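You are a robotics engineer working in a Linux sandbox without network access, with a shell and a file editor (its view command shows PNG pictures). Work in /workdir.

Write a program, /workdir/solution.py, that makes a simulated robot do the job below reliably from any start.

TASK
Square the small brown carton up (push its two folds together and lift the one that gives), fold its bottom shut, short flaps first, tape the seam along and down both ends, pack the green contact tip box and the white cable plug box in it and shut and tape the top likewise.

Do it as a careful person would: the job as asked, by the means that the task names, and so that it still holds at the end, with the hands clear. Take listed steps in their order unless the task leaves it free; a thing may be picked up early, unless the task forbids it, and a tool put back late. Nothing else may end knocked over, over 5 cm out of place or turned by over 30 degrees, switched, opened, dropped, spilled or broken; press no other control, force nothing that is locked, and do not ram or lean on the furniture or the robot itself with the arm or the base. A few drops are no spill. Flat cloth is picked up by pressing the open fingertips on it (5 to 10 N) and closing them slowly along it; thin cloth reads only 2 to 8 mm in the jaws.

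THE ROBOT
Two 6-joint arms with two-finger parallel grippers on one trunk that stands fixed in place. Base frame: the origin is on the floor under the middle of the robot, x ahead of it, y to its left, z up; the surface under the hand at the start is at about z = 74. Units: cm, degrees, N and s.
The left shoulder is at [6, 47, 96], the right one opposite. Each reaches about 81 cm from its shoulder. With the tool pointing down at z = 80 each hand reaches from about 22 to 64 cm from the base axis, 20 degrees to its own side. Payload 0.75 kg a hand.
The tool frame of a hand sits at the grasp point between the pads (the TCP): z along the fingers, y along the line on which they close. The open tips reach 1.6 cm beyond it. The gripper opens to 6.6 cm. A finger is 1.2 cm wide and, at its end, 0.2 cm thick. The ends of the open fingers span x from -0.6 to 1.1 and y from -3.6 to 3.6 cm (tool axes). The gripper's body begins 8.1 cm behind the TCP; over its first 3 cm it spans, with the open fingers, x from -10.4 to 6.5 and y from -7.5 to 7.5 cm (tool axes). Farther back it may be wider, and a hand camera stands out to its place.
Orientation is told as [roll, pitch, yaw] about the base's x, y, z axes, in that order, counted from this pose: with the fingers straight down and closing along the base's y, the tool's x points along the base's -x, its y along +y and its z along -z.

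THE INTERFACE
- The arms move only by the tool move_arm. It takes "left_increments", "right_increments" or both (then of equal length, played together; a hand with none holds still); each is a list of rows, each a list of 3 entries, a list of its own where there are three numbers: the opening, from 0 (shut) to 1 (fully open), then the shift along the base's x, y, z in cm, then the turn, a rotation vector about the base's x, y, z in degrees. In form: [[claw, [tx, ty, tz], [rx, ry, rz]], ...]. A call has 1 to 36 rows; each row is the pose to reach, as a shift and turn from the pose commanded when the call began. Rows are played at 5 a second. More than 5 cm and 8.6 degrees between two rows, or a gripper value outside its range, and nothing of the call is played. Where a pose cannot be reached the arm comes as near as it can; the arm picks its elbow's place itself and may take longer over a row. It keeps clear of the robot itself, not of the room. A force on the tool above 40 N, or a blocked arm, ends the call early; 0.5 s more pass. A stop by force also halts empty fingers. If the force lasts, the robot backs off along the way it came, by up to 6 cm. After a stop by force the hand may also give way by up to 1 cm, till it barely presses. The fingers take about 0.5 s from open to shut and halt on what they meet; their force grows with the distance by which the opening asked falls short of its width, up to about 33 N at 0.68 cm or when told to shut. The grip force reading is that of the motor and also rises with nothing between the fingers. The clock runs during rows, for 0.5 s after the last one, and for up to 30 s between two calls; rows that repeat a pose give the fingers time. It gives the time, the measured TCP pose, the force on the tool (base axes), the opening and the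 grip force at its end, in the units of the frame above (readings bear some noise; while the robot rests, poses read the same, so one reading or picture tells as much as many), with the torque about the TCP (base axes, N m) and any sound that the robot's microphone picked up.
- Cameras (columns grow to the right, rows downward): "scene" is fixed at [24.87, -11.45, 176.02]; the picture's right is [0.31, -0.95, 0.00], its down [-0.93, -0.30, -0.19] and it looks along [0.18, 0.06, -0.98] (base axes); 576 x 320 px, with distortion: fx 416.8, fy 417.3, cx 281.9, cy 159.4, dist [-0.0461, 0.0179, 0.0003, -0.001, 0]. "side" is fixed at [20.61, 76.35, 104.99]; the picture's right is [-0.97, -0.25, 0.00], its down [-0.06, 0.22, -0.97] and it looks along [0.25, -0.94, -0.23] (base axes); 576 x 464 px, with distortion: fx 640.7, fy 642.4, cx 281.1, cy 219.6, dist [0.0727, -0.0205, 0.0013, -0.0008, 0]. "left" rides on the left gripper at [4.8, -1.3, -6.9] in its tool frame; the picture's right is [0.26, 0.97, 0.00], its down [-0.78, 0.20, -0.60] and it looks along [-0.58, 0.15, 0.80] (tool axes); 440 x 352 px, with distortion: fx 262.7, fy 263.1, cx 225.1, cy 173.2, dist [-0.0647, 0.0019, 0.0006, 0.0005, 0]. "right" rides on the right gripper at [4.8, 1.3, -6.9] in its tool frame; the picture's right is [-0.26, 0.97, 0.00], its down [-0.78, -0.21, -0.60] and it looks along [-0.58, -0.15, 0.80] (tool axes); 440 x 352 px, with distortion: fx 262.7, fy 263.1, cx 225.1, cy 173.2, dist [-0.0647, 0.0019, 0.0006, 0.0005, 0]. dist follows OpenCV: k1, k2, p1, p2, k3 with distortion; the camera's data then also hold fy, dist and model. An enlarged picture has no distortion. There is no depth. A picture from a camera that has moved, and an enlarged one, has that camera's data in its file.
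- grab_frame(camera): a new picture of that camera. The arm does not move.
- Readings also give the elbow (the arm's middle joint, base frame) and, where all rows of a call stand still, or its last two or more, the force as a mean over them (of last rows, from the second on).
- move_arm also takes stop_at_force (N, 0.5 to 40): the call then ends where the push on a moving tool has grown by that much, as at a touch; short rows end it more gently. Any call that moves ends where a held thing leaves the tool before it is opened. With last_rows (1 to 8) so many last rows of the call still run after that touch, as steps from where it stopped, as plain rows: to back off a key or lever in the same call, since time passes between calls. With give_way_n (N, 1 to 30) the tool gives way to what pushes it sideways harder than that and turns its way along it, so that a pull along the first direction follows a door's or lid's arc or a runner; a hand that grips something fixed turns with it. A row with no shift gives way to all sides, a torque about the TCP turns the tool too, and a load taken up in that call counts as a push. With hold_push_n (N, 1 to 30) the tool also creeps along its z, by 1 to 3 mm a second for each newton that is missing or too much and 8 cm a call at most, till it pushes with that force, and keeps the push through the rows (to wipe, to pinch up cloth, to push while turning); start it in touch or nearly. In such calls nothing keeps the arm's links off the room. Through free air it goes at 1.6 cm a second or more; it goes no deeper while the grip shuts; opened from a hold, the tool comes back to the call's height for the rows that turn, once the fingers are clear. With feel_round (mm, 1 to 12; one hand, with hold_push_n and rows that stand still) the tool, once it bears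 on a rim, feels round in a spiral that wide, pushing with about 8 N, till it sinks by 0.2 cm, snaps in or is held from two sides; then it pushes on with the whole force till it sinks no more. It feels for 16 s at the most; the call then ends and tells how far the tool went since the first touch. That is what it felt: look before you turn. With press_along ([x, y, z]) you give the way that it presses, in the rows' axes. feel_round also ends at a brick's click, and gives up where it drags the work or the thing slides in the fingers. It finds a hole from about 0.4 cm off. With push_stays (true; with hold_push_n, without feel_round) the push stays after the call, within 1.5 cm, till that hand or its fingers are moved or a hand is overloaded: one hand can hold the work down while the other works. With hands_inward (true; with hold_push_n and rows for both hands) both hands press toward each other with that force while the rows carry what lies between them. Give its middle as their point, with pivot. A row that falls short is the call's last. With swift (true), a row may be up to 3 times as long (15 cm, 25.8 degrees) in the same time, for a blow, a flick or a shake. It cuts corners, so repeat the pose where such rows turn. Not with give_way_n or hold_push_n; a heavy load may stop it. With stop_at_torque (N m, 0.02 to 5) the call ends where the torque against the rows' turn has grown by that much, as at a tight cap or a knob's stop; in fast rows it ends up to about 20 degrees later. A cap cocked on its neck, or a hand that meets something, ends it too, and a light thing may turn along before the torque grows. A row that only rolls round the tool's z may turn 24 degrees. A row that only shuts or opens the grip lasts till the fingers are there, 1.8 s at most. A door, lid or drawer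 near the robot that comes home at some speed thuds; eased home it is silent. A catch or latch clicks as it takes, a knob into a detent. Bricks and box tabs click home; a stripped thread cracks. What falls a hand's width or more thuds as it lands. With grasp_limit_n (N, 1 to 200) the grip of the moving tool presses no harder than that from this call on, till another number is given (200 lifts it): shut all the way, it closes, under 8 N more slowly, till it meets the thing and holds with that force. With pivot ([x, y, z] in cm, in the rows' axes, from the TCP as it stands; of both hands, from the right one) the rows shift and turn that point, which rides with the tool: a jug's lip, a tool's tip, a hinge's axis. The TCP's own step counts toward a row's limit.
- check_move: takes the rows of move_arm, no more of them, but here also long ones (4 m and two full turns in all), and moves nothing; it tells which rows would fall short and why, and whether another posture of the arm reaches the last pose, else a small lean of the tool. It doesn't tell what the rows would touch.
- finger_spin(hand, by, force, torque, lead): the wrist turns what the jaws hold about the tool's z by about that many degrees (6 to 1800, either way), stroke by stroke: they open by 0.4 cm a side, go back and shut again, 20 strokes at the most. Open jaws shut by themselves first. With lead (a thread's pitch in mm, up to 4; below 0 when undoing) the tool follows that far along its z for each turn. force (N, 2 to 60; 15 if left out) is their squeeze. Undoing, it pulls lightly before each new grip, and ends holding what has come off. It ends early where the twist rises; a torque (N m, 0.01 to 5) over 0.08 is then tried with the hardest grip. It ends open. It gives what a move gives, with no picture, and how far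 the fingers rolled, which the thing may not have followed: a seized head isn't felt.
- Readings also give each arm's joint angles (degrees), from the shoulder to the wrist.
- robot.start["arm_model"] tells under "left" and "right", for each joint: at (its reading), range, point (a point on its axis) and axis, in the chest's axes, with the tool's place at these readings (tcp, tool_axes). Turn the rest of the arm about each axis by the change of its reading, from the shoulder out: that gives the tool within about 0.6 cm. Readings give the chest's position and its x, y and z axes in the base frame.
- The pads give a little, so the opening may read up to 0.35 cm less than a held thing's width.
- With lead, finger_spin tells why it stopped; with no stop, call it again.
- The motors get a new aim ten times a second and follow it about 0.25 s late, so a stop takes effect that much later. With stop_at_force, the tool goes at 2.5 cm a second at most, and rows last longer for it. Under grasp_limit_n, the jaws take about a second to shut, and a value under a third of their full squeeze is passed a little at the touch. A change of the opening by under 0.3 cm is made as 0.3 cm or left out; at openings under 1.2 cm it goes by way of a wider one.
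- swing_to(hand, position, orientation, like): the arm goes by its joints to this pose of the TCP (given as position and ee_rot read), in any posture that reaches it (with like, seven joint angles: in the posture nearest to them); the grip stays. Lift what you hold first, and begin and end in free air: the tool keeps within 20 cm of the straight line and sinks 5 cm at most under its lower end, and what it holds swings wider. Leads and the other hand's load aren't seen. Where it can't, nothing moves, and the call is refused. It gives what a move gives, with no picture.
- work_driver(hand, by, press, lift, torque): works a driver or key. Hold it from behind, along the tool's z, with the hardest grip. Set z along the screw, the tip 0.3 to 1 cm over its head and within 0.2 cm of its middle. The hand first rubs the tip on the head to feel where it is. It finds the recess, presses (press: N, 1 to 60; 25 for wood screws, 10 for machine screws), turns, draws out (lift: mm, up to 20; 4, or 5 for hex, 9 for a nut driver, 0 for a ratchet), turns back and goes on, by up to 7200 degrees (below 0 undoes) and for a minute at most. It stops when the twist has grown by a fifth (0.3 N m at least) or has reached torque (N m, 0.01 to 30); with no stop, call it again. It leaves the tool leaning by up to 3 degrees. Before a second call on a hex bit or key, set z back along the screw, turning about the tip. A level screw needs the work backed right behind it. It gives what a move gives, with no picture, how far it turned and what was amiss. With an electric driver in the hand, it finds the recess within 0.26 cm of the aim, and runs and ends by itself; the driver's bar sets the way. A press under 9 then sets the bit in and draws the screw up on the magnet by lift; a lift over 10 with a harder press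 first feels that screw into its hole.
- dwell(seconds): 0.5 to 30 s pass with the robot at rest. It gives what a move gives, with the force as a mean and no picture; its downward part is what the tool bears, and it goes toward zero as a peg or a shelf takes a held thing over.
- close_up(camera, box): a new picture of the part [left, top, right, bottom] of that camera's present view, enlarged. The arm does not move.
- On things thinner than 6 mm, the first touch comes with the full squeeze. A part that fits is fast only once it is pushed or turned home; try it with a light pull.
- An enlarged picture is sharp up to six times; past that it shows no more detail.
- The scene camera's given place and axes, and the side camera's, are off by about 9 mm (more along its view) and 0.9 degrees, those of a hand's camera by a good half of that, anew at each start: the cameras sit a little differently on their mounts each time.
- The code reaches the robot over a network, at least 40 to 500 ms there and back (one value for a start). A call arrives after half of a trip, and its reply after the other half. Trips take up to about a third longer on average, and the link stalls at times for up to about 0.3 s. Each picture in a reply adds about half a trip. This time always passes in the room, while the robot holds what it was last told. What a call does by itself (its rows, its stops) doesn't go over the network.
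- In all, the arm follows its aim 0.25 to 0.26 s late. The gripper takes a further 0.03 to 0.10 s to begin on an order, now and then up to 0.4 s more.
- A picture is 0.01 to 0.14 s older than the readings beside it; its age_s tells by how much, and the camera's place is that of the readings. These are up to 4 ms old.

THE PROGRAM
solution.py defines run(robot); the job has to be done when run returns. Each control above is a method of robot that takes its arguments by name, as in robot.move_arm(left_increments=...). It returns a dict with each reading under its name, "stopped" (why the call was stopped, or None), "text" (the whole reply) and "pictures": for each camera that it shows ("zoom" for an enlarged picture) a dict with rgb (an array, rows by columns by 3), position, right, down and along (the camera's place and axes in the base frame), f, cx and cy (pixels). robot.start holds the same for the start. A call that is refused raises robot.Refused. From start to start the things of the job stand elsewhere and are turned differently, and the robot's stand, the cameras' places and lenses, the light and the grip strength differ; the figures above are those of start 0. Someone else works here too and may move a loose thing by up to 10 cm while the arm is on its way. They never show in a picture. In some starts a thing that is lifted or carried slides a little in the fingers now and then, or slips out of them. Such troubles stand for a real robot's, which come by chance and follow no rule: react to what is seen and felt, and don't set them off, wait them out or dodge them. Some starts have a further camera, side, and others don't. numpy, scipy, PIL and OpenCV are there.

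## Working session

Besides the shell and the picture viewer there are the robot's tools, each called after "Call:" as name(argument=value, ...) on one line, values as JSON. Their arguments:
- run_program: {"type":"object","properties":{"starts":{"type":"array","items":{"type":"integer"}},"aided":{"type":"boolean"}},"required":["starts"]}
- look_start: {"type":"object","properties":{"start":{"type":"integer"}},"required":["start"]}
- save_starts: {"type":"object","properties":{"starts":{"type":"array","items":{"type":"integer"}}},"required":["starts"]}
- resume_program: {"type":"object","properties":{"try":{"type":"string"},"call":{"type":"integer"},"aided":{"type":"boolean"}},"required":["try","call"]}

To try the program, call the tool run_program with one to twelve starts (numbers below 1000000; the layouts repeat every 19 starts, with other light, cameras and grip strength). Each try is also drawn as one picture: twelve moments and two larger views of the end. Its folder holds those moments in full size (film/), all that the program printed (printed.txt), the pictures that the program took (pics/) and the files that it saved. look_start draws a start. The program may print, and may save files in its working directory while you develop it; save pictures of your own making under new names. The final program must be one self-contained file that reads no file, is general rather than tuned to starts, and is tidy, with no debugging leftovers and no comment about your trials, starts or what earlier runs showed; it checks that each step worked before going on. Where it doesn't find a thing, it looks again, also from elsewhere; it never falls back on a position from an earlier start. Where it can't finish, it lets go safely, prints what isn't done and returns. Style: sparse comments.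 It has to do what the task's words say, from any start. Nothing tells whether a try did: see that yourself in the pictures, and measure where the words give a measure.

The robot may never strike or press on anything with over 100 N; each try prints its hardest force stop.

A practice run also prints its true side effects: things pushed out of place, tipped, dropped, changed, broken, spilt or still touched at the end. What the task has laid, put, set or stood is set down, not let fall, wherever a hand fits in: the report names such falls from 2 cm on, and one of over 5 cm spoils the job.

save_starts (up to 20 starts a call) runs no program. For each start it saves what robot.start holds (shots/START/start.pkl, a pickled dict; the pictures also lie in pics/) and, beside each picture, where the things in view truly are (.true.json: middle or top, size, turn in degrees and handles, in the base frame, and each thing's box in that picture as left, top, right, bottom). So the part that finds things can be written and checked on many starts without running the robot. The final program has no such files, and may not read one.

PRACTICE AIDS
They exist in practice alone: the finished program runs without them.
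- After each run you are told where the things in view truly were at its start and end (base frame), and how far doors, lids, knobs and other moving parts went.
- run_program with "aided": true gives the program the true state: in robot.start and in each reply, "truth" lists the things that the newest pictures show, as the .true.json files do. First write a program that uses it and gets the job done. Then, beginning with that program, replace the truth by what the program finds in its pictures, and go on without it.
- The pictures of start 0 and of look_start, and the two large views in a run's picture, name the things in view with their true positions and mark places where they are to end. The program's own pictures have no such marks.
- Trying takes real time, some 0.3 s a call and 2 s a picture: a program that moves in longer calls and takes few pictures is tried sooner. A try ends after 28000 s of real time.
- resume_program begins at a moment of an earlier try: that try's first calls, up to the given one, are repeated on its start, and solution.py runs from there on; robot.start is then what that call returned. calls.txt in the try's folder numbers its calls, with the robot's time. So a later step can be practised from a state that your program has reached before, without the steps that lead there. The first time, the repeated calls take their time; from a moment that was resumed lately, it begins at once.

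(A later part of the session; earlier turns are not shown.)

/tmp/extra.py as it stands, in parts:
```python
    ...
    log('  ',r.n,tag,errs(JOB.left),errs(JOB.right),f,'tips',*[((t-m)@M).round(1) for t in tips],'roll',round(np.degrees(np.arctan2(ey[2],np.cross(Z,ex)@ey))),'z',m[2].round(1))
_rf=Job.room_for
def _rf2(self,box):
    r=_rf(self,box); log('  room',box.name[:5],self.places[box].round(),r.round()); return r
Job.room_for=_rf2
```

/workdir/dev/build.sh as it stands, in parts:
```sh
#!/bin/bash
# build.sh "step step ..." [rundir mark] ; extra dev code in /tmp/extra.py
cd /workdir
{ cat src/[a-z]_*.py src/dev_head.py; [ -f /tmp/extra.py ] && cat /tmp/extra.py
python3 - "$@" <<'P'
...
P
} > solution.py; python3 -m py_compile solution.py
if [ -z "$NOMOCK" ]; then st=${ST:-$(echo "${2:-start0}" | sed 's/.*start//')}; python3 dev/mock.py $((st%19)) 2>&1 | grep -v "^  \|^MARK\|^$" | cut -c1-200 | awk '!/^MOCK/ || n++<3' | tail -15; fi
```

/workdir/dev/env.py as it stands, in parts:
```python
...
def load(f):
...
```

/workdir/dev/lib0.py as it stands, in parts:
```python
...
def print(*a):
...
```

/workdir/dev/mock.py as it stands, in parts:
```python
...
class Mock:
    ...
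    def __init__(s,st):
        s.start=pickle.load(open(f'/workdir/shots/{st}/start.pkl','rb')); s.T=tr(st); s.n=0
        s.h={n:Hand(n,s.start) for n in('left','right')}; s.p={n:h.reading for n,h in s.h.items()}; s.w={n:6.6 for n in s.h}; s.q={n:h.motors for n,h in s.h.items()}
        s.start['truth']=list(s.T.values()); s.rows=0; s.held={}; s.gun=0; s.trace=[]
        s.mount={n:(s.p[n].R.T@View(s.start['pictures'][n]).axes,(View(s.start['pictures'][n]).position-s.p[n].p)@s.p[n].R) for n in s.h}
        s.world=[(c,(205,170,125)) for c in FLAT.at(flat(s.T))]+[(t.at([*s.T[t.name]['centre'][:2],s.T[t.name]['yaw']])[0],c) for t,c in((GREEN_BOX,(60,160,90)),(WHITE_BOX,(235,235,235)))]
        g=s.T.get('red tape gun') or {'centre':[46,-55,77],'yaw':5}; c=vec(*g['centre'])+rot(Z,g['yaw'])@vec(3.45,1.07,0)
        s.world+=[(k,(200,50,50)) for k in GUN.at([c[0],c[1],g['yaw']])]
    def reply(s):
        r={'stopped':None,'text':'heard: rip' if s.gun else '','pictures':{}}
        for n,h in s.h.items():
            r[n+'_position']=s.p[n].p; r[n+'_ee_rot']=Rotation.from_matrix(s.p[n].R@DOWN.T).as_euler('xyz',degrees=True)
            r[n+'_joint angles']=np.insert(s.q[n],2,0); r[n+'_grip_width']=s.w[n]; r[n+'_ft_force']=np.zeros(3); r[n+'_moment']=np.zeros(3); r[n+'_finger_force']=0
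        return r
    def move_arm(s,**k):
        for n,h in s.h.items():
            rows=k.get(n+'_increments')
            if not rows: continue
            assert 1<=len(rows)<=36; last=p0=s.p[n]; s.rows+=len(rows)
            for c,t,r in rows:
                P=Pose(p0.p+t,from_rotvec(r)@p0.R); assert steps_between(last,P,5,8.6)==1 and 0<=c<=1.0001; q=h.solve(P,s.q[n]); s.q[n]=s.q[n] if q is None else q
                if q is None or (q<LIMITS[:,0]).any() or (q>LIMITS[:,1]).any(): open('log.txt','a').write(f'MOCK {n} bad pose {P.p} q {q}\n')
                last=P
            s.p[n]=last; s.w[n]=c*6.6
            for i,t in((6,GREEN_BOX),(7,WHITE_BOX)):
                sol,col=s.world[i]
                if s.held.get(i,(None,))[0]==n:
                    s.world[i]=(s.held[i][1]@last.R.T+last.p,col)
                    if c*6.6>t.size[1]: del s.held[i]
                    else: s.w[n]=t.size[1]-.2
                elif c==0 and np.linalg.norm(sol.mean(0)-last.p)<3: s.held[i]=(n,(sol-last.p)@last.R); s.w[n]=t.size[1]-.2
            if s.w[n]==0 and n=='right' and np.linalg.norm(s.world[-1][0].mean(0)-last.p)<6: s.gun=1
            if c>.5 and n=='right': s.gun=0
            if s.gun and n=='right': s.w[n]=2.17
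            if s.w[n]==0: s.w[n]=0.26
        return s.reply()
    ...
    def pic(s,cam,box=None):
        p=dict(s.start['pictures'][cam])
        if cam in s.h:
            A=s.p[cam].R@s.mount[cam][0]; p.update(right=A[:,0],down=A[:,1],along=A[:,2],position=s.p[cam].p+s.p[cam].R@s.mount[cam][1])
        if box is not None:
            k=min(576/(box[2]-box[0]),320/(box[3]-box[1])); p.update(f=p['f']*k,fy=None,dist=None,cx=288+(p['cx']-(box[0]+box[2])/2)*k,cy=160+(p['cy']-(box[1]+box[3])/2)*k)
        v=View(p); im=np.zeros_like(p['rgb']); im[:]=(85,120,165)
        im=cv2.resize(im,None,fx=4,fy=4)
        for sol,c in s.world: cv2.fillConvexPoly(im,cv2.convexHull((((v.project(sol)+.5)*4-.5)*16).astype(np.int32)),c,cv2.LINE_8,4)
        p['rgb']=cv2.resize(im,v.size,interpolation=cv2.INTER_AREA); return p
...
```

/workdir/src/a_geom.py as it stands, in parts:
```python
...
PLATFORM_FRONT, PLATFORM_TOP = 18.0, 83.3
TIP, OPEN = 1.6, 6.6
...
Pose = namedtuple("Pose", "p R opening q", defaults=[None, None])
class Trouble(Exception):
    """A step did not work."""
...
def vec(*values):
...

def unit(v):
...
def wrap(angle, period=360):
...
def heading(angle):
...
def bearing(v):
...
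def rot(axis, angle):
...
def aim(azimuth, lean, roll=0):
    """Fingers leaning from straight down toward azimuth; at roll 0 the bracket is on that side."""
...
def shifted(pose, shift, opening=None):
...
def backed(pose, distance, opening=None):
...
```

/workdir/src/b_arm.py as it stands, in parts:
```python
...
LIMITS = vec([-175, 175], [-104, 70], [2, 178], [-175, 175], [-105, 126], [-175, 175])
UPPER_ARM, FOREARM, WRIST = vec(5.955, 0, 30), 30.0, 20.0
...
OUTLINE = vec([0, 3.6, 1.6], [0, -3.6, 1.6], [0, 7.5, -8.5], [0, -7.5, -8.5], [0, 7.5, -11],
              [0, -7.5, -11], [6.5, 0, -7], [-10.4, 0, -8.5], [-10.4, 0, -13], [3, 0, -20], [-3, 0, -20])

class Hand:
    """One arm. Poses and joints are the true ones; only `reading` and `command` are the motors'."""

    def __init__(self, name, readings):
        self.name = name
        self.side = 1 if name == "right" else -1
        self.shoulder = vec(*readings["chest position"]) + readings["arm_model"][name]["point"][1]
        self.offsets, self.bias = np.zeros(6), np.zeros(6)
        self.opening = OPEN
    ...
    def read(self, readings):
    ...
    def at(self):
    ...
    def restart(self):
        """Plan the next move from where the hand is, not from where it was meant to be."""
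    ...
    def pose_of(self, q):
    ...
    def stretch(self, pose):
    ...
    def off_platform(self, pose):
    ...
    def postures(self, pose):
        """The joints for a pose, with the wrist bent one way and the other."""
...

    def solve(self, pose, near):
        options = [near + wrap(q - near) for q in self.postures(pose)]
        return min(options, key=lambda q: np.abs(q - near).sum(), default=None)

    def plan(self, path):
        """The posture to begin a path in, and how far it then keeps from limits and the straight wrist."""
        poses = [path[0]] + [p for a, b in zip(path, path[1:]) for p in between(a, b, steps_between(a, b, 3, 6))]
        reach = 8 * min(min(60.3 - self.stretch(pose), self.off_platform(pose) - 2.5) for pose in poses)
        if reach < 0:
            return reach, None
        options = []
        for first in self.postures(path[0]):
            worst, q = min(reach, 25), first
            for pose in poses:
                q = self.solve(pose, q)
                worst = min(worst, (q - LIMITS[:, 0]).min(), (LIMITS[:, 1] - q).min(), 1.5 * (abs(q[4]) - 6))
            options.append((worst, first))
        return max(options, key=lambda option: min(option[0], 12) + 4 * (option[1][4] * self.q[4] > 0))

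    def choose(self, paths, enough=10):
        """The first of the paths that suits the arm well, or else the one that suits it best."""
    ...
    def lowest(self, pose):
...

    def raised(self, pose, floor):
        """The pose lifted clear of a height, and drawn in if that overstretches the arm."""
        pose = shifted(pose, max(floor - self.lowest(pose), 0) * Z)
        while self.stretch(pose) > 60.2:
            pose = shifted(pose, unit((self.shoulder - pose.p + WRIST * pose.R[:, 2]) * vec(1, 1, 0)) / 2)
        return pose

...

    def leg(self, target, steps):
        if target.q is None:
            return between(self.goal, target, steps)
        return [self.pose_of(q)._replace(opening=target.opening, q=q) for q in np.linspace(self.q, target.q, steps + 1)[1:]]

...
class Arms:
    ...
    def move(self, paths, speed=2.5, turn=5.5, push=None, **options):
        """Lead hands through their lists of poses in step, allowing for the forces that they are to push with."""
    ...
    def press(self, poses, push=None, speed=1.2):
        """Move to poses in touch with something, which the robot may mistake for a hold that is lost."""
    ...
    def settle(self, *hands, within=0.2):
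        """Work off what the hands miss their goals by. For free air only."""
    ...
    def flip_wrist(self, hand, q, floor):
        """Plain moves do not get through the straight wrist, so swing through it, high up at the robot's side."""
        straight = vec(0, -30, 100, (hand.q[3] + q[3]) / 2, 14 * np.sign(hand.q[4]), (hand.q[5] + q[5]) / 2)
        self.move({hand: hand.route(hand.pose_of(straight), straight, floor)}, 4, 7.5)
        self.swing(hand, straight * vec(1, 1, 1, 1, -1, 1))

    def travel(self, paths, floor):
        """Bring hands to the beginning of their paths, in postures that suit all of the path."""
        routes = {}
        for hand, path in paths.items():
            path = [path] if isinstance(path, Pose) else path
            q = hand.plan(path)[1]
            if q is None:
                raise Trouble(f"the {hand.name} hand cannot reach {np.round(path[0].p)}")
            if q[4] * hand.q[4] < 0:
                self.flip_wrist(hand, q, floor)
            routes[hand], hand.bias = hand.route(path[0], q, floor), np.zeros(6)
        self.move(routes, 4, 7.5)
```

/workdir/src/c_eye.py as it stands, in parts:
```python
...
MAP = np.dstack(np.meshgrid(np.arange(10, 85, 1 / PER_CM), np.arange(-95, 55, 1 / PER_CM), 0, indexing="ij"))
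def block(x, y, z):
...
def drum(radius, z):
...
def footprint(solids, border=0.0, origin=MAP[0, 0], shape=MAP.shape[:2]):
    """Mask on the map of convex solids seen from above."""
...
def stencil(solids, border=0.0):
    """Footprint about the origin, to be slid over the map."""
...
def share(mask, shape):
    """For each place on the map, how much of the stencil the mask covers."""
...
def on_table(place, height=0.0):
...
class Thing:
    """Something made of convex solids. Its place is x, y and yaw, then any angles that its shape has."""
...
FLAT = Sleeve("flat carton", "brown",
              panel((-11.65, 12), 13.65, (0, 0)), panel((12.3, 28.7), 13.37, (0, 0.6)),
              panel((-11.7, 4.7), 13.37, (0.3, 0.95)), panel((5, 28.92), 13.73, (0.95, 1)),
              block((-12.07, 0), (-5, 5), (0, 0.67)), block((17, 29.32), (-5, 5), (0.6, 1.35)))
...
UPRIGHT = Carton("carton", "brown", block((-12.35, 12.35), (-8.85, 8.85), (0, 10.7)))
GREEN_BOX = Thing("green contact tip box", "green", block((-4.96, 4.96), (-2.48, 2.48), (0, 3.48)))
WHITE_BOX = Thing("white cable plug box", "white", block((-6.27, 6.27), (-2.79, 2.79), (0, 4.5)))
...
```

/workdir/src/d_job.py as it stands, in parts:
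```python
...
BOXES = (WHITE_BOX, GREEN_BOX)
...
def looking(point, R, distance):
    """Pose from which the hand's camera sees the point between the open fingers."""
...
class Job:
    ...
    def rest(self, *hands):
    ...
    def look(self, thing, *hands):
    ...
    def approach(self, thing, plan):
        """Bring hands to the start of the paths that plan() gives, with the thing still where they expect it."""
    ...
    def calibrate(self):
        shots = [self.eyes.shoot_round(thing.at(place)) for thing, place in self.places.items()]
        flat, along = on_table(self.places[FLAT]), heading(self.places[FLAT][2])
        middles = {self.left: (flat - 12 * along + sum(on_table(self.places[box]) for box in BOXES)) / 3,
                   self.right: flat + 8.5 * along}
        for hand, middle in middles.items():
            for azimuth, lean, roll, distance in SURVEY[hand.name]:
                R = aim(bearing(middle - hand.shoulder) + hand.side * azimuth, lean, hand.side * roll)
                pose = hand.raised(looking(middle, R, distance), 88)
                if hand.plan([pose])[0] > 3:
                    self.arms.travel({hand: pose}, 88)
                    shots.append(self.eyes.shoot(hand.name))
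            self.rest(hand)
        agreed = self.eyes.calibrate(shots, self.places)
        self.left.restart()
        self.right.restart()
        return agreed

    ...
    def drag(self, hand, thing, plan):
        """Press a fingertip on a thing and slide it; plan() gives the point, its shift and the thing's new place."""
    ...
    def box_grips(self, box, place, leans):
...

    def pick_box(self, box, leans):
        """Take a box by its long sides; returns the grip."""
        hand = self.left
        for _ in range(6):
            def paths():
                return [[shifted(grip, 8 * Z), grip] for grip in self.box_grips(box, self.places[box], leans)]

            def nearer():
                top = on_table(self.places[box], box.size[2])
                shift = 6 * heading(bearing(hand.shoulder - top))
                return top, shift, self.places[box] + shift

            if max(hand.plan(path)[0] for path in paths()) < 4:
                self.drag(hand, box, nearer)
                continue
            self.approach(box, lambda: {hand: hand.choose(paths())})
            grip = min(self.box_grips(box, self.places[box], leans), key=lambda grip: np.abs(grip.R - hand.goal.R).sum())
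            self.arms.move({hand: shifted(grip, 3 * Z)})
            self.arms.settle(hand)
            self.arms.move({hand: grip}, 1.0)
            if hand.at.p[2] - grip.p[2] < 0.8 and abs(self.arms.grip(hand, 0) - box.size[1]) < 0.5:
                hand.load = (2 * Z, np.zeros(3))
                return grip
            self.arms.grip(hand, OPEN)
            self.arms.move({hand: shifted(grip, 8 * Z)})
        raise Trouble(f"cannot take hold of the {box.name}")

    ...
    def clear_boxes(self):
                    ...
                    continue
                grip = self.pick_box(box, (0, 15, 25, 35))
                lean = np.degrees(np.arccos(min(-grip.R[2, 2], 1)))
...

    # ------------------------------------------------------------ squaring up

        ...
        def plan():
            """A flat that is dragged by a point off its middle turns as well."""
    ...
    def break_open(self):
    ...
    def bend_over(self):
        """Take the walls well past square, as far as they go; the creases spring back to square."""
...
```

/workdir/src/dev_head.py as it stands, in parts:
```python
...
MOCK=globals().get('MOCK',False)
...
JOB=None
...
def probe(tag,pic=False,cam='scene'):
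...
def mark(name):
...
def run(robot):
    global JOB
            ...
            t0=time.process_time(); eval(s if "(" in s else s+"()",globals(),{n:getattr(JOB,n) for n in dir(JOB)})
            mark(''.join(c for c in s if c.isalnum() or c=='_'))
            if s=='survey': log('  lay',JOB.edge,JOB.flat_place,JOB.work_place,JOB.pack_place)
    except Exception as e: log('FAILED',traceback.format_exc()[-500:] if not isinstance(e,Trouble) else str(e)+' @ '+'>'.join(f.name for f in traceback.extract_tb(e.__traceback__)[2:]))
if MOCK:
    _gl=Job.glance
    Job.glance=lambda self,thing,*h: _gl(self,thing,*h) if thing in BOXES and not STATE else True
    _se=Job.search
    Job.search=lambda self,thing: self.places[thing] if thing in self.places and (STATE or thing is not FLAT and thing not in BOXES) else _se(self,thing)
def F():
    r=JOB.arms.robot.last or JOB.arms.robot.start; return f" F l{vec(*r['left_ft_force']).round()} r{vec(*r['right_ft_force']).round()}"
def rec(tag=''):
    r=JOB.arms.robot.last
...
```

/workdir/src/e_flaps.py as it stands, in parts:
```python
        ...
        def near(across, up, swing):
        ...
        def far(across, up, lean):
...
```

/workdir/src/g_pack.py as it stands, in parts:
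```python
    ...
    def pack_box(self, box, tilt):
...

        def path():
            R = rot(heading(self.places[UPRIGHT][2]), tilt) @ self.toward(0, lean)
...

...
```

```bash
cd /workdir; python3 - <<'P'
s=open('src/b_arm.py').read()
a=s.index('    def solve(self'); b=s.index('    def plan(self')
s=s[:a]+'''    def solve(self, pose, near):
        """The joints for a pose, with the wrist bent the same way as in `near`; None if it is too far."""
        options = self.postures(pose)
        return near + wrap(options[int(near[4] < 0)] - near) if options else None

'''+s[b:]
s=s.replace('''                worst = min(worst, (q - LIMITS[:, 0]).min(), (LIMITS[:, 1] - q).min(), 1.5 * (abs(q[4]) - 6))''','''                worst = min(worst, leeway(q))''')
s=s.replace('''class Hand:''','''def leeway(q):
    """How far joints are from their limits and from the straight wrist."""
    return min((q - LIMITS[:, 0]).min(), (LIMITS[:, 1] - q).min(), 1.5 * (abs(q[4]) - 6))


class Hand:''')
s=s.replace('''"""The posture to begin a path in, and how far it then keeps from limits and the straight wrist."""''','''"""The leeway that a path leaves, and the posture to begin it in."""''')
a=s.index('    def raised(self'); b=s.index('    def leg(self')
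s=s[:a]+'''    def lift(self, q, floor):
        """Postures that go straight up, as far as reach and wrist allow, till the hand is above a height."""
        way, pose = [q], self.pose_of(q)
        while self.lowest(pose) < floor - 0.1:
            pose = shifted(pose, min(floor - self.lowest(pose), 3.5) * Z)
            while self.stretch(pose) > 60.2:
                pose = shifted(pose, unit((self.shoulder - pose.p + WRIST * pose.R[:, 2]) * vec(1, 1, 0)) / 4)
            q = self.solve(pose, way[-1])
            if leeway(q) < min(leeway(way[-1]), 9) or abs(q[3] - way[-1][3]) > 15:
                q[3:] = way[-1][3:]
            way.append(q)
            pose = self.pose_of(q)
        return way

    def route(self, q, floor, opening=None):
        """Up to the floor, over by the joints, and down to a posture."""
        up, down = self.lift(self.q, floor), self.lift(q, floor)[::-1]
        steps = int(np.abs((down[0] - up[-1]) * vec(1, 1, 1, 0.8, 0.8, 0.6)).max() / 3.5) + 1
        over = np.linspace(up[-1], down[0], steps + 1)[1:-1]
        for joints in over:
            while self.lowest(self.pose_of(joints)) < floor - 1:
                joints[1] -= 0.5
        return ([self.pose_of(joints)._replace(q=joints) for joints in up[1:]]
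                + [self.pose_of(joints)._replace(opening=opening, q=joints) for joints in (*over, *down, q, q)])

'''+s[b:]
s=s.replace("hand.route(hand.pose_of(straight), straight, floor)","hand.route(straight, floor)")
s=s.replace('''            q = hand.plan(path)[1]
''','''            if np.abs(hand.motors + hand.offsets - hand.q).max() > 20:
                hand.restart()
            q = hand.plan(path)[1]
''')
s=s.replace("hand.route(path[0], q, floor), np.zeros(6)","hand.route(q, floor, path[0].opening), np.zeros(6)")
open('src/b_arm.py','w').write(s)

s=open('src/d_job.py').read()
s=s.replace('''                pose = hand.raised(looking(middle, R, distance), 88)
                if hand.plan([pose])[0] > 3:''','''                pose = looking(middle, R, distance)
                pose = shifted(pose, max(88 - hand.lowest(pose), 0) * Z)
                for _ in range(8):
                    if hand.stretch(pose) > 59.5:
                        pose = shifted(pose, 2 * heading(bearing(hand.shoulder - middle)))
                if hand.plan([pose])[0] > 3:''')
a=s.index('    def pick_box('); b=s.index('    # ------------------------------------------------------------ squaring up')
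s=s[:a]+'''    def off_carton(self, pose):
        """How far the gripper keeps from the sides of the upright carton."""
        if self.carton is not UPRIGHT:
            return np.inf
        points = (pose.p + OUTLINE @ pose.R.T - on_table(self.places[UPRIGHT])) @ rot(Z, self.places[UPRIGHT][2])
        return (np.abs(points) - UPRIGHT.size / 2)[:, :2].max(axis=1).min()

    def pick_box(self, box, leans):
        """Take a box by its long sides and lift it; returns how the fingers lean."""
        hand = self.left

        def paths():
            grips = sorted(self.box_grips(box, self.places[box], leans), key=lambda grip: -min(self.off_carton(grip), 1))
            return [[shifted(grip, 8 * Z), grip] for grip in grips]

        def nearer():
            top, axis = on_table(self.places[box], box.size[2]), heading(self.places[box][2])
            shift = 6 * heading(bearing(hand.shoulder - top))
            return top + np.sign(axis @ shift) * (box.size[0] / 2 - 2) * axis, shift, self.places[box] + shift

        for _ in range(6):
            if max(hand.plan(path)[0] for path in paths()) < 4:
                self.drag(hand, box, nearer)
                continue
            grip = self.approach(box, lambda: {hand: hand.choose(paths())})[hand][1]
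            self.arms.move({hand: shifted(grip, 3 * Z)})
            self.arms.settle(hand)
            self.arms.move({hand: grip}, 1.0)
            if hand.at.p[2] - grip.p[2] < 0.8 and abs(self.arms.grip(hand, 0) - box.size[1]) < 0.5:
                hand.load = (2 * Z, np.zeros(3))
                hand.outline = np.vstack([OUTLINE, (box.at(self.places[box])[0] - grip.p) @ grip.R])
                self.arms.move({hand: shifted(grip, 8 * Z)})
                probe(f"lifted {hand.width}")
                return np.degrees(np.arccos(min(-grip.R[2, 2], 1)))
            self.arms.grip(hand, OPEN)
            self.arms.move({hand: shifted(grip, 8 * Z)})
        raise Trouble(f"cannot take hold of the {box.name}")

    def rooms_for(self, box):
        """Places where a box is out of the way and easy to pack from, the nearest first."""
        flat = np.vstack(FLAT.at(self.places[FLAT]) + FLAT.at(self.flat_place))
        squaring = Thing("", "", block((-18, 30), (-14, 14), (0,)), block((-25, 0), (-3.5, 3.5), (0,))).at(self.flat_place)
        carton = UPRIGHT.at((*self.pack_place, 0, 0, 0, 0))
        others = [other.at(self.places[other])[0] for other in BOXES if other is not box]
        blocked = ~self.free | footprint([flat, *squaring, drum(17, (0,)) + on_table(self.work_place), *carton, *others], 1.0)
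        tall = footprint(carton, 2.0) | (MAP[..., 0] < PLATFORM_FRONT + 3)
        x, y, yaw = self.places[box]
        moves = np.hypot(MAP[..., 0] - x, MAP[..., 1] - y)
        length, width = box.size[:2] / 2
        options = []
        for turned in (yaw, *range(-90, 90, 15)):
            grip = self.box_grips(box, (0, 0, turned), [20])[0]
            reach = np.linalg.norm(MAP + grip.p - WRIST * grip.R[:, 2] - self.left.shoulder, axis=2)
            needs = Thing("", "", box.solids[0], block((-2, 2), (-width - 1.7, width + 1.7), (0,))).at((0, 0, turned))
            cost = moves + abs(wrap(turned - yaw, 180)) / 20 + 100 * (reach > 58)
            cost += 400 * share(blocked, stencil(needs, 0.4)) + 200 * share(tall, stencil([grip.p + OUTLINE[:8] @ grip.R.T]))
            options.append((cost.min(), vec(*MAP.reshape(-1, 3)[cost.argmin()][:2], turned)))
        options.sort(key=lambda option: option[0])
        return [room for cost, room in options if cost < options[0][0] + 20]

    def set_box_down(self, box, lean):
        hand = self.left
        above, down = hand.choose([shifted(grip, 6 * Z), shifted(grip, -0.2 * Z)]
                                  for room in self.rooms_for(box) for grip in self.box_grips(box, room, [lean]))
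        self.arms.travel({hand: [above, down]}, 82)
        self.arms.press({hand: down._replace(opening=0)}, speed=1.0)
        hand.load, hand.outline = None, OUTLINE
        self.arms.grip(hand, OPEN)
        self.arms.move({hand: above})
        self.places[box] = vec(*down.p[:2], bearing(down.R[:, 1]) - 90)
        self.look(box, hand)

    def clear_boxes(self):
        for _ in range(3):
            for box in sorted(BOXES, key=lambda box: -self.places[box][1]):
                miss = self.rooms_for(box)[0] - self.places[box]
                if np.linalg.norm(miss[:2]) > 1.5 or abs(wrap(miss[2], 180)) > 20:
                    self.set_box_down(box, self.pick_box(box, (0, 15, 25, 35, 42)))
        self.rest(self.left)

'''+s[b:]
open('src/d_job.py','w').write(s)
s=open('src/g_pack.py').read()
a=s.index('        grip = self.pick_box'); b=s.index('        def path():')
s=s[:a]+"        lean = self.pick_box(box, (20, 12, 26))\n\n"+s[b:]
open('src/g_pack.py','w').write(s)
s=open('/tmp/extra.py').read()
s=s.replace('Job.room_for','Job.rooms_for').replace('r.round())','r[0].round(),len(r))')
open('/tmp/extra.py','w').write(s)
s=open('dev/mock.py').read()
s=s.replace("        for sol,c in s.world: cv2","        for sol,c in s.back+s.world: cv2")
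s=s.replace("    def reply(s):","""        E=[27,38,25,36,25,32,27,26,28,33,26,18,27,25,34,26,20,31,27][st%19]; s.back=[(block((x,x+(E-5)/3),(y,y+20),(74,)),(90,90,90)) for x in 5+np.arange(3)*(E-5)/3 for y in range(-100,60,20)]
        for n,t in s.T.items():
            if n.startswith('folded') and 'size' in t: s.back.append((block(*[(-k/2,k/2) for k in t['size'][:2]],(0,))@rot(Z,t['yaw']).T+vec(*t['centre'][:2],76),(230,110,40)))
    def reply(s):""")
s=s.replace("                if s.held.get(i,(None,))[0]==n:","                if c==0 and i not in s.held and s.w[n]==0 and getattr(s,'tip',None) is not None and len(rows)<8 and np.linalg.norm(p0.p-sol.mean(0)-(TIP+t.size[2]/2)*Z)<5.5 and abs(p0.p[2]+TIP*p0.R[2,2]-sol[:,2].max())<1.2: s.world[i]=(sol+(last.p-p0.p)*vec(1,1,0),col)\n                elif s.held.get(i,(None,))[0]==n:")
s=s.replace("s.rows=0;","s.rows=0; s.tip=1;").replace("np.linalg.norm(sol.mean(0)-last.p)<3:","np.linalg.norm(sol.mean(0)-last.p)<2.5:")
open('dev/mock.py','w').write(s)
P
grep -n "raised" src/*.py; python3 -c "
import json;T=json.load(open('shots/3/pics/000_scene.true.json'));T=T if isinstance(T,list) else T['things'];print([t for t in T if 'shirt' in t['name']])"
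dev/build.sh "survey clear_boxes" >/dev/null; (python3 dev/mock.py $(seq 0 18) | grep -v "^  see\|^MARK\|^$\|  cal True\|lifted" | cut -c1-150 | uniq | grep -v "room.*\[\(.*\)\] \[\1\]")
```

```text
[{'name': 'folded orange t-shirt', 'centre': [61.0, 41.6, 76.9], 'size': [28.6, 37.2, 2.0], 'yaw': -89.0, 'tilt': 0, 'foot_top_z': [76.0, 77.9], 'box': [222, 289, 351, 327]}, {'name': 'folded orange t-shirt', 'centre': [61.6, 40.8, 74.9], 'size': [28.6, 37.2, 2.0], 'yaw': -91.0, 'tilt': 0, 'foot_top_z': [73.6, 76.2], 'box': [226, 289, 352, 327]}]
  lay 27.33 [ 42.    -6.25 -90.  ] [ 39. -15. -68.] [ 39.    -3.11 -80.  ]
  room white [ 56.  21. -20.] [ 54.  21. -15.] 13
  room green [41. 18. 77.] [36. 23. 77.] 13
== 0 rows 579
  lay 36.00 [ 48.    -6.25 -90.  ] [ 47. -15. -68.] [ 47.     3.17 -80.  ]
  room white [ 58.  14. -87.] [ 60.  20. -87.] 13
  room green [47. 14. 57.] [44. 24. 57.] 13
== 1 rows 557
  lay 25.33 [ 42.   -13.21 -90.  ] [ 39. -15. -68.] [ 39.    -3.11 -80.  ]
  room white [56. 13. 59.] [53. 13. 59.] 13
   48 drag l[-0.48  0.59 -0.64] r[ 0.3   0.09 -0.32] 
   59 drag l[-0.5   0.59 -0.63] r[ 0.3   0.09 -0.32] 
  room white [55. 14. 59.] [53. 14. 59.] 13
  room green [ 37.  11. -31.] [ 33.  15. -30.] 13
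== 2 rows 672
  lay 36.33 [ 48.33  -6.25 -90.  ] [ 47.33 -15.   -68.  ] [ 47.33   3.51 -80.  ]
  room green [ 49.  16. -73.] [ 60.  20. -90.] 11
  room white [ 63.   6. -92.] [44. 23.  0.] 9
   60 drag l[-0.55  0.62 -0.99] r[ 0.56 -0.05  0.39] 
   74 drag l[-0.55  0.62 -0.99] r[ 0.56 -0.05  0.39] 
   88 drag l[-0.55  0.62 -0.99] r[ 0.56 -0.05  0.39] 
   102 drag l[-0.55  0.62 -0.99] r[ 0.56 -0.05  0.39] 
   116 drag l[-0.55  0.62 -0.99] r[ 0.56 -0.05  0.39] 
   130 drag l[-0.55  0.62 -0.99] r[ 0.56 -0.05  0.39] 
FAILED cannot take hold of the white cable plug box @ clear_boxes>pick_box
== 3 rows 1151
  lay 25.33 [ 42.    -6.28 -90.  ] [ 39. -15. -68.] [ 39.    -3.11 -80.  ]
  room green [ 38.  10. -41.] [32. 18.  0.] 12
  room white [ 55.   1. -30.] [31. 55. 75.] 12
  room white [  31.   56. -105.] [  31.   55. -105.] 8
  room white [  31.   56. -105.] [  31.   55. -105.] 8
== 4 rows 569
  lay 32.33 [ 44.33  -6.27 -90.  ] [ 43.33 -15.   -68.  ] [ 43.33   0.03 -80.  ]
  room green [ 41.  16. -72.] [ 39.  25. -72.] 13
  room white [ 56.   9. -78.] [ 60.  17. -60.] 13
  room white [ 61.  17. -63.] [ 60.  17. -63.] 13
  room white [ 61.  17. -63.] [ 60.  17. -63.] 13
== 5 rows 599
  lay 27.33 [ 42.    -6.25 -90.  ] [ 39. -15. -68.] [ 39.    -3.11 -80.  ]
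  room white [54. 17. 14.] [54. 18.  0.] 13
  room green [ 39.  16. -27.] [33. 21. 75.] 13
  room white [54. 17. 14.] [54. 18.  0.] 13
  room white [54. 17. 14.] [54. 18.  0.] 13
== 6 rows 502
  lay 26.33 [ 42.     0.96 -90.  ] [ 39. -15. -68.] [ 39.    -3.12 -80.  ]
  room green [43. 25.  3.] [49. 31.  3.] 13
  room white [ 55.  14. -69.] [ 33.  27. -90.] 13
  room white [ 33.  27. -89.] [ 33.  27. -90.] 13
  room white [ 33.  27. -89.] [ 33.  27. -90.] 13
== 7 rows 572
  lay 28.33 [ 42.    -9.03 -90.  ] [ 39.33 -15.   -68.  ] [ 39.33  -2.89 -80.  ]
  room green [ 38.  17. -18.] [ 36.  21. -15.] 13
  room white [54. 12. 53.] [54. 17. 53.] 13
   62 drag l[-0.66  0.33 -0.63] r[ 0.3   0.09 -0.32] 
  room white [54. 12. 53.] [54. 17. 53.] 13
  room green [ 37.  21. -15.] [ 37.  22. -15.] 13
  room green [ 37.  21. -15.] [ 37.  22. -15.] 13
== 8 rows 617
  lay 33.33 [ 45.33  -6.22 -90.  ] [ 44.33 -15.   -68.  ] [ 44.33   0.84 -80.  ]
  room white [ 58.  18. -47.] [ 59.  19. -47.] 13
  room green [40. 10. 66.] [40. 24. 66.] 13
  room white [ 58.  18. -47.] [ 59.  19. -47.] 13
  room white [ 58.  18. -47.] [ 59.  19. -47.] 13
== 9 rows 490
  lay 26.33 [ 42.    -6.26 -90.  ] [ 39. -15. -68.] [ 39.    -3.13 -80.  ]
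  room green [37.  8. 41.] [33. 19. 41.] 13
  room white [ 55.   5. -23.] [ 53.  19. -30.] 13
  room white [ 56.   4. -23.] [ 53.  19. -30.] 13
  room white [ 55.  20. -45.] [ 53.  20. -45.] 13
  room white [ 55.  20. -45.] [ 53.  20. -45.] 13
== 10 rows 600
  lay 18.33 [ 42.    -6.27 -90.  ] [ 39. -15. -68.] [ 39.    -3.12 -80.  ]
  room green [ 37.  21. -78.] [ 35.  22. -90.] 13
  room white [49. 14. 39.] [46. 27. 45.] 13
  room white [46. 26. 44.] [46. 27. 44.] 13
  room green [ 35.  21. -91.] [ 34.  22. -91.] 13
  room white [46. 26. 44.] [45. 27. 44.] 13
  room green [ 35.  22. -87.] [ 34.  22. -87.] 13
== 11 rows 649
  lay 27.33 [ 42.    -6.22 -90.  ] [ 39. -15. -68.] [ 39.   -3.1 -80. ]
  room white [51. 10. 69.] [54. 18.  0.] 6
  room green [ 36.   9. -65.] [ 33.  18. -60.] 10
  room green [ 34.  19. -59.] [ 33.  18. -60.] 10
  room white [53. 18.  0.] [54. 18.  0.] 6
  room green [ 34.  19. -59.] [ 33.  18. -60.] 10
  room white [53. 18.  0.] [54. 18.  0.] 6
== 12 rows 581
  lay 25.33 [ 42.   -14.79 -90.  ] [ 39. -15. -68.] [ 39.    -3.11 -80.  ]
  room white [ 55.   2. -81.] [ 54.  11. -45.] 13
  room green [37. -3. 67.] [ 31.  15. -75.] 13
  room white [ 55.  11. -74.] [ 54.  11. -45.] 13
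  room white [ 55.  10. -75.] [ 54.  11. -45.] 13
  room white [ 53.  11. -44.] [ 54.  11. -45.] 13
== 13 rows 640
  lay 34.33 [ 46.33 -10.91 -90.  ] [ 45.33 -15.   -68.  ] [ 45.33   1.66 -80.  ]
  room green [44. 16. 53.] [ 43.  21. -30.] 11
  room white [59. 11. 82.] [ 59.  17. -90.] 12
   60 drag l[-0.44  0.61 -0.67] r[ 0.3   0.09 -0.32] 
   67 drag l[-0.46  0.61 -0.65] r[ 0.3   0.09 -0.32] 
  room white [57. 12. 82.] [58. 17. 82.] 12
  room white [ 60.  17. -90.] [ 59.  17. -90.] 12
  room white [ 60.  17. -90.] [ 59.  17. -90.] 12
== 14 rows 628
  lay 26.33 [ 42.    -6.28 -90.  ] [ 39. -15. -68.] [ 39.   -3.1 -80. ]
  room green [ 42.  11. -32.] [ 54.  17. -15.] 11
  room white [57.  6. 42.] [ 32.  19. -60.] 11
   59 drag l[-0.7   0.37 -0.85] r[ 0.3   0.09 -0.32] 
   70 drag l[-0.7   0.37 -0.85] r[ 0.3   0.09 -0.32] 
   81 drag l[-0.7   0.37 -0.85] r[ 0.3   0.09 -0.32] 
   92 drag l[-0.7   0.37 -0.85] r[ 0.3   0.09 -0.32] 
   103 drag l[-0.7   0.37 -0.85] r[ 0.3   0.09 -0.32] 
   114 drag l[-0.7   0.37 -0.85] r[ 0.3   0.09 -0.32] 
FAILED cannot take hold of the white cable plug box @ clear_boxes>pick_box
== 15 rows 1035
  lay 19.67 [ 42.    -6.25 -90.  ] [ 39. -15. -68.] [ 39.   -3.1 -80. ]
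  room green [31.  4. 15.] [26. 17. 60.] 10
  room white [48.  4. 55.] [26. 55. 75.] 8
  room white [  27.   54. -125.] [26. 55. 75.] 8
  room green [ 29.  17. -15.] [26. 17. 60.] 13
  room white [  27.   54. -125.] [26. 55. 75.] 8
  room green [ 30.  17. -15.] [26. 17. 60.] 12
== 16 rows 717
  lay 31.33 [ 43.33  -9.46 -90.  ] [ 42.33 -15.   -68.  ] [ 42.33  -0.77 -80.  ]
  room green [43. 16. 33.] [41. 22. 33.] 13
  room green [43. 17. 33.] [41. 22. 33.] 13
  room white [57.  8. 55.] [57. 17. 75.] 13
   61 drag l[-0.54  0.6  -0.83] r[ 0.3   0.09 -0.32] 
   68 drag l[-0.54  0.6  -0.83] r[ 0.3   0.09 -0.32] 
   75 drag l[-0.54  0.6  -0.83] r[ 0.3   0.09 -0.32] 
   82 drag l[-0.54  0.6  -0.83] r[ 0.3   0.09 -0.32] 
   89 drag l[-0.54  0.6  -0.83] r[ 0.3   0.09 -0.32] 
   96 drag l[-0.54  0.6  -0.83] r[ 0.3   0.09 -0.32] 
FAILED cannot take hold of the white cable plug box @ clear_boxes>pick_box
== 17 rows 683
  lay 27.33 [ 42.    -6.23 -90.  ] [ 39. -15. -68.] [ 39.    -3.12 -80.  ]
  room white [55. 14. 75.] [54. 19. 30.] 13
  room green [39.  6. 23.] [33. 21. 75.] 13
  room green [  33.   20. -105.] [  33.   21. -105.] 12
  room white [54. 19. 29.] [54. 19. 30.] 13
  room green [  33.   20. -105.] [  33.   21. -105.] 12
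  room white [54. 19. 29.] [54. 19. 30.] 13
== 18 rows 588
```

```bash
cd /workdir; python3 - <<'P'
s=open('src/dev_head.py').read()
s=s.replace("            mark(''.join(c for c in s if c.isalnum() or c=='_'))","            mark(''.join(c for c in s if c.isalnum() or c=='_')+('T' if JOB.carton is UPRIGHT and s not in('pack','turn_upright') else ''))")
s=s.replace("if MOCK:\n    _gl","""if MOCK:
    def _sq(self): self.break_open(); self.bend_over()
    Job.square_up=_sq
    def _cb(self):
        for b in BOXES*2: self.places[b]=self.rooms_for(b)[0]
        for i,b in ((6,GREEN_BOX),(7,WHITE_BOX)): w=self.arms.robot.r.world; w[i]=(b.at(self.places[b])[0],w[i][1])
    Job.mock_clear=_cb
    _gl""")
open('src/dev_head.py','w').write(s)
s=open('/tmp/extra.py').read(); open('/tmp/extra.py','w').write(s[:s.index('_rf=Job')])
P
cat > dev/steps.sh <<'P'
CL="crease_left_flap crease_flaps fold_long_flaps take_gun lay_tape put_gun_back"
REST="square_up stand_up brace $CL turn_upright pack $CL"
P
. dev/steps.sh; NOMOCK=1 dev/build.sh "survey mock_clear $REST"; time (python3 dev/mock.py $(seq 0 18) | grep "^FAILED\|^==\|^MOCK\|!!" | awk '/^MOCK/{if(n++<1)print;next}{n=0;print}' | cut -c1-150)
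```

```text
FAILED the right hand cannot reach its work @ stand_up>approach><lambda>>choose
== 0 rows 724
FAILED cannot take hold of the tape gun @ take_gun
== 1 rows 1680
FAILED the right hand cannot reach its work @ stand_up>approach><lambda>>choose
== 2 rows 678
FAILED cannot take hold of the tape gun @ take_gun
== 3 rows 1664
FAILED the right hand cannot reach its work @ stand_up>approach><lambda>>choose
== 4 rows 688
FAILED the right hand cannot reach its work @ stand_up>approach><lambda>>choose
== 5 rows 744
FAILED the right hand cannot reach its work @ stand_up>approach><lambda>>choose
== 6 rows 714
FAILED the right hand cannot reach its work @ stand_up>approach><lambda>>choose
== 7 rows 711
FAILED the right hand cannot reach its work @ stand_up>approach><lambda>>choose
== 8 rows 732
FAILED the right hand cannot reach its work @ stand_up>approach><lambda>>choose
== 9 rows 700
FAILED the right hand cannot reach its work @ stand_up>approach><lambda>>choose
== 10 rows 713
FAILED the right hand cannot reach its work @ stand_up>approach><lambda>>choose
== 11 rows 719
FAILED the right hand cannot reach its work @ stand_up>approach><lambda>>choose
== 12 rows 707
FAILED the right hand cannot reach its work @ stand_up>approach><lambda>>choose
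== 13 rows 694
== 14 rows 3559
FAILED the right hand cannot reach its work @ stand_up>approach><lambda>>choose
== 15 rows 685
FAILED the right hand cannot reach its work @ stand_up>approach><lambda>>choose
== 16 rows 695
FAILED the right hand cannot reach its work @ stand_up>approach><lambda>>choose
== 17 rows 715
FAILED the right hand cannot reach its work @ stand_up>approach><lambda>>choose
== 18 rows 692
real	2m10.213s
user	2m58.589s
sys	0m1.439s
```

```bash
cd /workdir; cat > /tmp/t.py <<'P'
exec(open('dev/env.py').read())
h=HR
for fx,fy,wx in ((42,-6.3,39),(42,-14.8,39),(42,1,39),(40,-6.3,39),(44,-6,39),(45,-6,44),(50,-6.3,49)):
  for yaw in (-90,-85,-95):
    o=[]
    for turn in (-180,0):
      for slant in (25,15,35,45):
        poses=[]; start,end=vec(fx,fy,74+8.85),vec(wx,-15,74+18)
        for done in np.linspace(0,1,13):
            tilt, over = min(135 * done, 90), max(done - 0.25, 0) / 0.75
            M = rot(Z, yaw + 90 + (-68 - yaw + turn) * over) @ rot(Y, tilt)
            middle = start + (end - start) * vec(over, over, min(tilt / 30, 1))
            poses.append(Pose(middle + M @ vec(-12.2, 0, 8.7), M @ aim(slant, 90, -90)))
        P=[shifted(backed(poses[0], 5), 1.5 * Z, OPEN), *poses, shifted(poses[-1], -4.6 * Z)]
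        o.append(f"{h.plan(P)[0]:.0f}/{h.plan(P[1:])[0]:.0f}({h.off_platform(P[0]):.1f})")
    print(fx,fy,yaw,*o)
P
python3 /tmp/t.py
```

```text
42 -6.3 -90 -8/-5(2.2) -11/-11(2.2) -8/2(2.2) -2/-3(2.2) -8/-5(2.2) -11/-11(2.2) -8/2(2.2) -2/-3(2.2)
42 -6.3 -85 -8/-1(2.2) -8/-8(2.2) -8/7(2.2) -2/-137(2.2) -8/-1(2.2) -10/-10(2.2) -8/7(2.2) -2/-3(2.2)
42 -6.3 -95 -8/-8(2.2) -12/-12(2.2) -8/-1(2.2) -8/7(2.2) -8/-8(2.2) -12/-12(2.2) -8/-1(2.2) -8/2(2.2)
42 -14.8 -90 -8/-5(2.2) -11/-11(2.2) -8/2(2.2) -2/-137(2.2) -8/-5(2.2) -11/-11(2.2) -8/2(2.2) -2/1(2.2)
42 -14.8 -85 -8/-1(2.2) -8/-8(2.2) -8/-2(2.2) -2/-137(2.2) -8/-1(2.2) -8/-8(2.2) -8/-2(2.2) -2/13(2.2)
42 -14.8 -95 -8/-8(2.2) -12/-12(2.2) -8/-1(2.2) -8/-4(2.2) -8/-8(2.2) -12/-12(2.2) -8/-1(2.2) -8/-4(2.2)
42 1 -90 -8/-5(2.2) -11/-11(2.2) -8/2(2.2) -2/6(2.2) -8/-8(2.2) -22/-22(2.2) -8/2(2.2) -2/5(2.2)
42 1 -85 -8/-1(2.2) -8/-8(2.2) -8/7(2.2) -2/-4(2.2) -11/-11(2.2) -24/-24(2.2) -8/3(2.2) -2/-4(2.2)
42 1 -95 -8/-8(2.2) -12/-12(2.2) -8/-1(2.2) -8/7(2.2) -8/-8(2.2) -20/-20(2.2) -8/-1(2.2) -8/7(2.2)
40 -6.3 -90 -14/-14(2.2) -14/-14(2.2) -14/-14(2.2) -8/-4(2.2) -14/-14(2.2) -14/-14(2.2) -14/-14(2.2) -8/-4(2.2)
40 -6.3 -85 -14/-14(2.2) -14/-14(2.2) -9/-9(2.2) -8/-8(2.2) -14/-14(2.2) -14/-14(2.2) -9/-9(2.2) -8/-6(2.2)
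40 -6.3 -95 -14/-14(2.2) -14/-14(2.2) -14/-14(2.2) -9/-9(2.2) -14/-14(2.2) -14/-14(2.2) -14/-14(2.2) -9/-9(2.2)
44 -6 -90 -7/11(2.2) -8/5(2.2) -2/16(2.2) -0/-6(2.5) -7/-0(2.2) -13/-13(2.2) -2/13(2.2) -0/-6(2.5)
44 -6 -85 -3/15(2.2) -8/8(2.2) -2/6(2.2) -137/-137(3.6) -3/-3(2.2) -16/-16(2.2) -2/6(2.2) -0/-0(3.6)
44 -6 -95 -8/8(2.2) -8/4(2.2) -3/15(2.2) -2/5(2.2) -8/3(2.2) -11/-11(2.2) -3/15(2.2) -2/1(2.2)
45 -6 -90 -2/19(2.2) -6/13(2.2) -2/15(2.2) -8/-8(3.5) -20/-20(2.2) -32/-32(2.2) -8/-8(2.2) -8/-8(3.5)
45 -6 -85 -2/23(2.2) -3/16(2.2) 1/5(2.6) -131/-131(4.6) -23/-23(2.2) -35/-35(2.2) -11/-11(2.6) -0/-0(4.6)
45 -6 -95 -3/16(2.2) -8/12(2.2) -2/18(2.2) 1/3(2.6) -17/-17(2.2) -30/-30(2.2) -7/-7(2.2) 1/1(2.6)
50 -6.3 -90 21/21(5.3) 1/1(4.3) 9/9(6.7) -125/-125(8.5) -51/-51(5.3) -62/-62(4.3) -41/-41(6.7) -34/-34(8.5)
50 -6.3 -85 20/20(6.0) 3/3(4.8) -0/-0(7.6) -125/-125(9.6) -54/-54(6.0) -64/-64(4.8) -44/-44(7.6) -34/-34(9.6)
50 -6.3 -95 18/21(4.8) -1/-1(4.1) 17/17(6.0) -5/-5(7.6) -48/-48(4.8) -60/-60(4.1) -41/-41(6.0) -34/-34(7.6)
```

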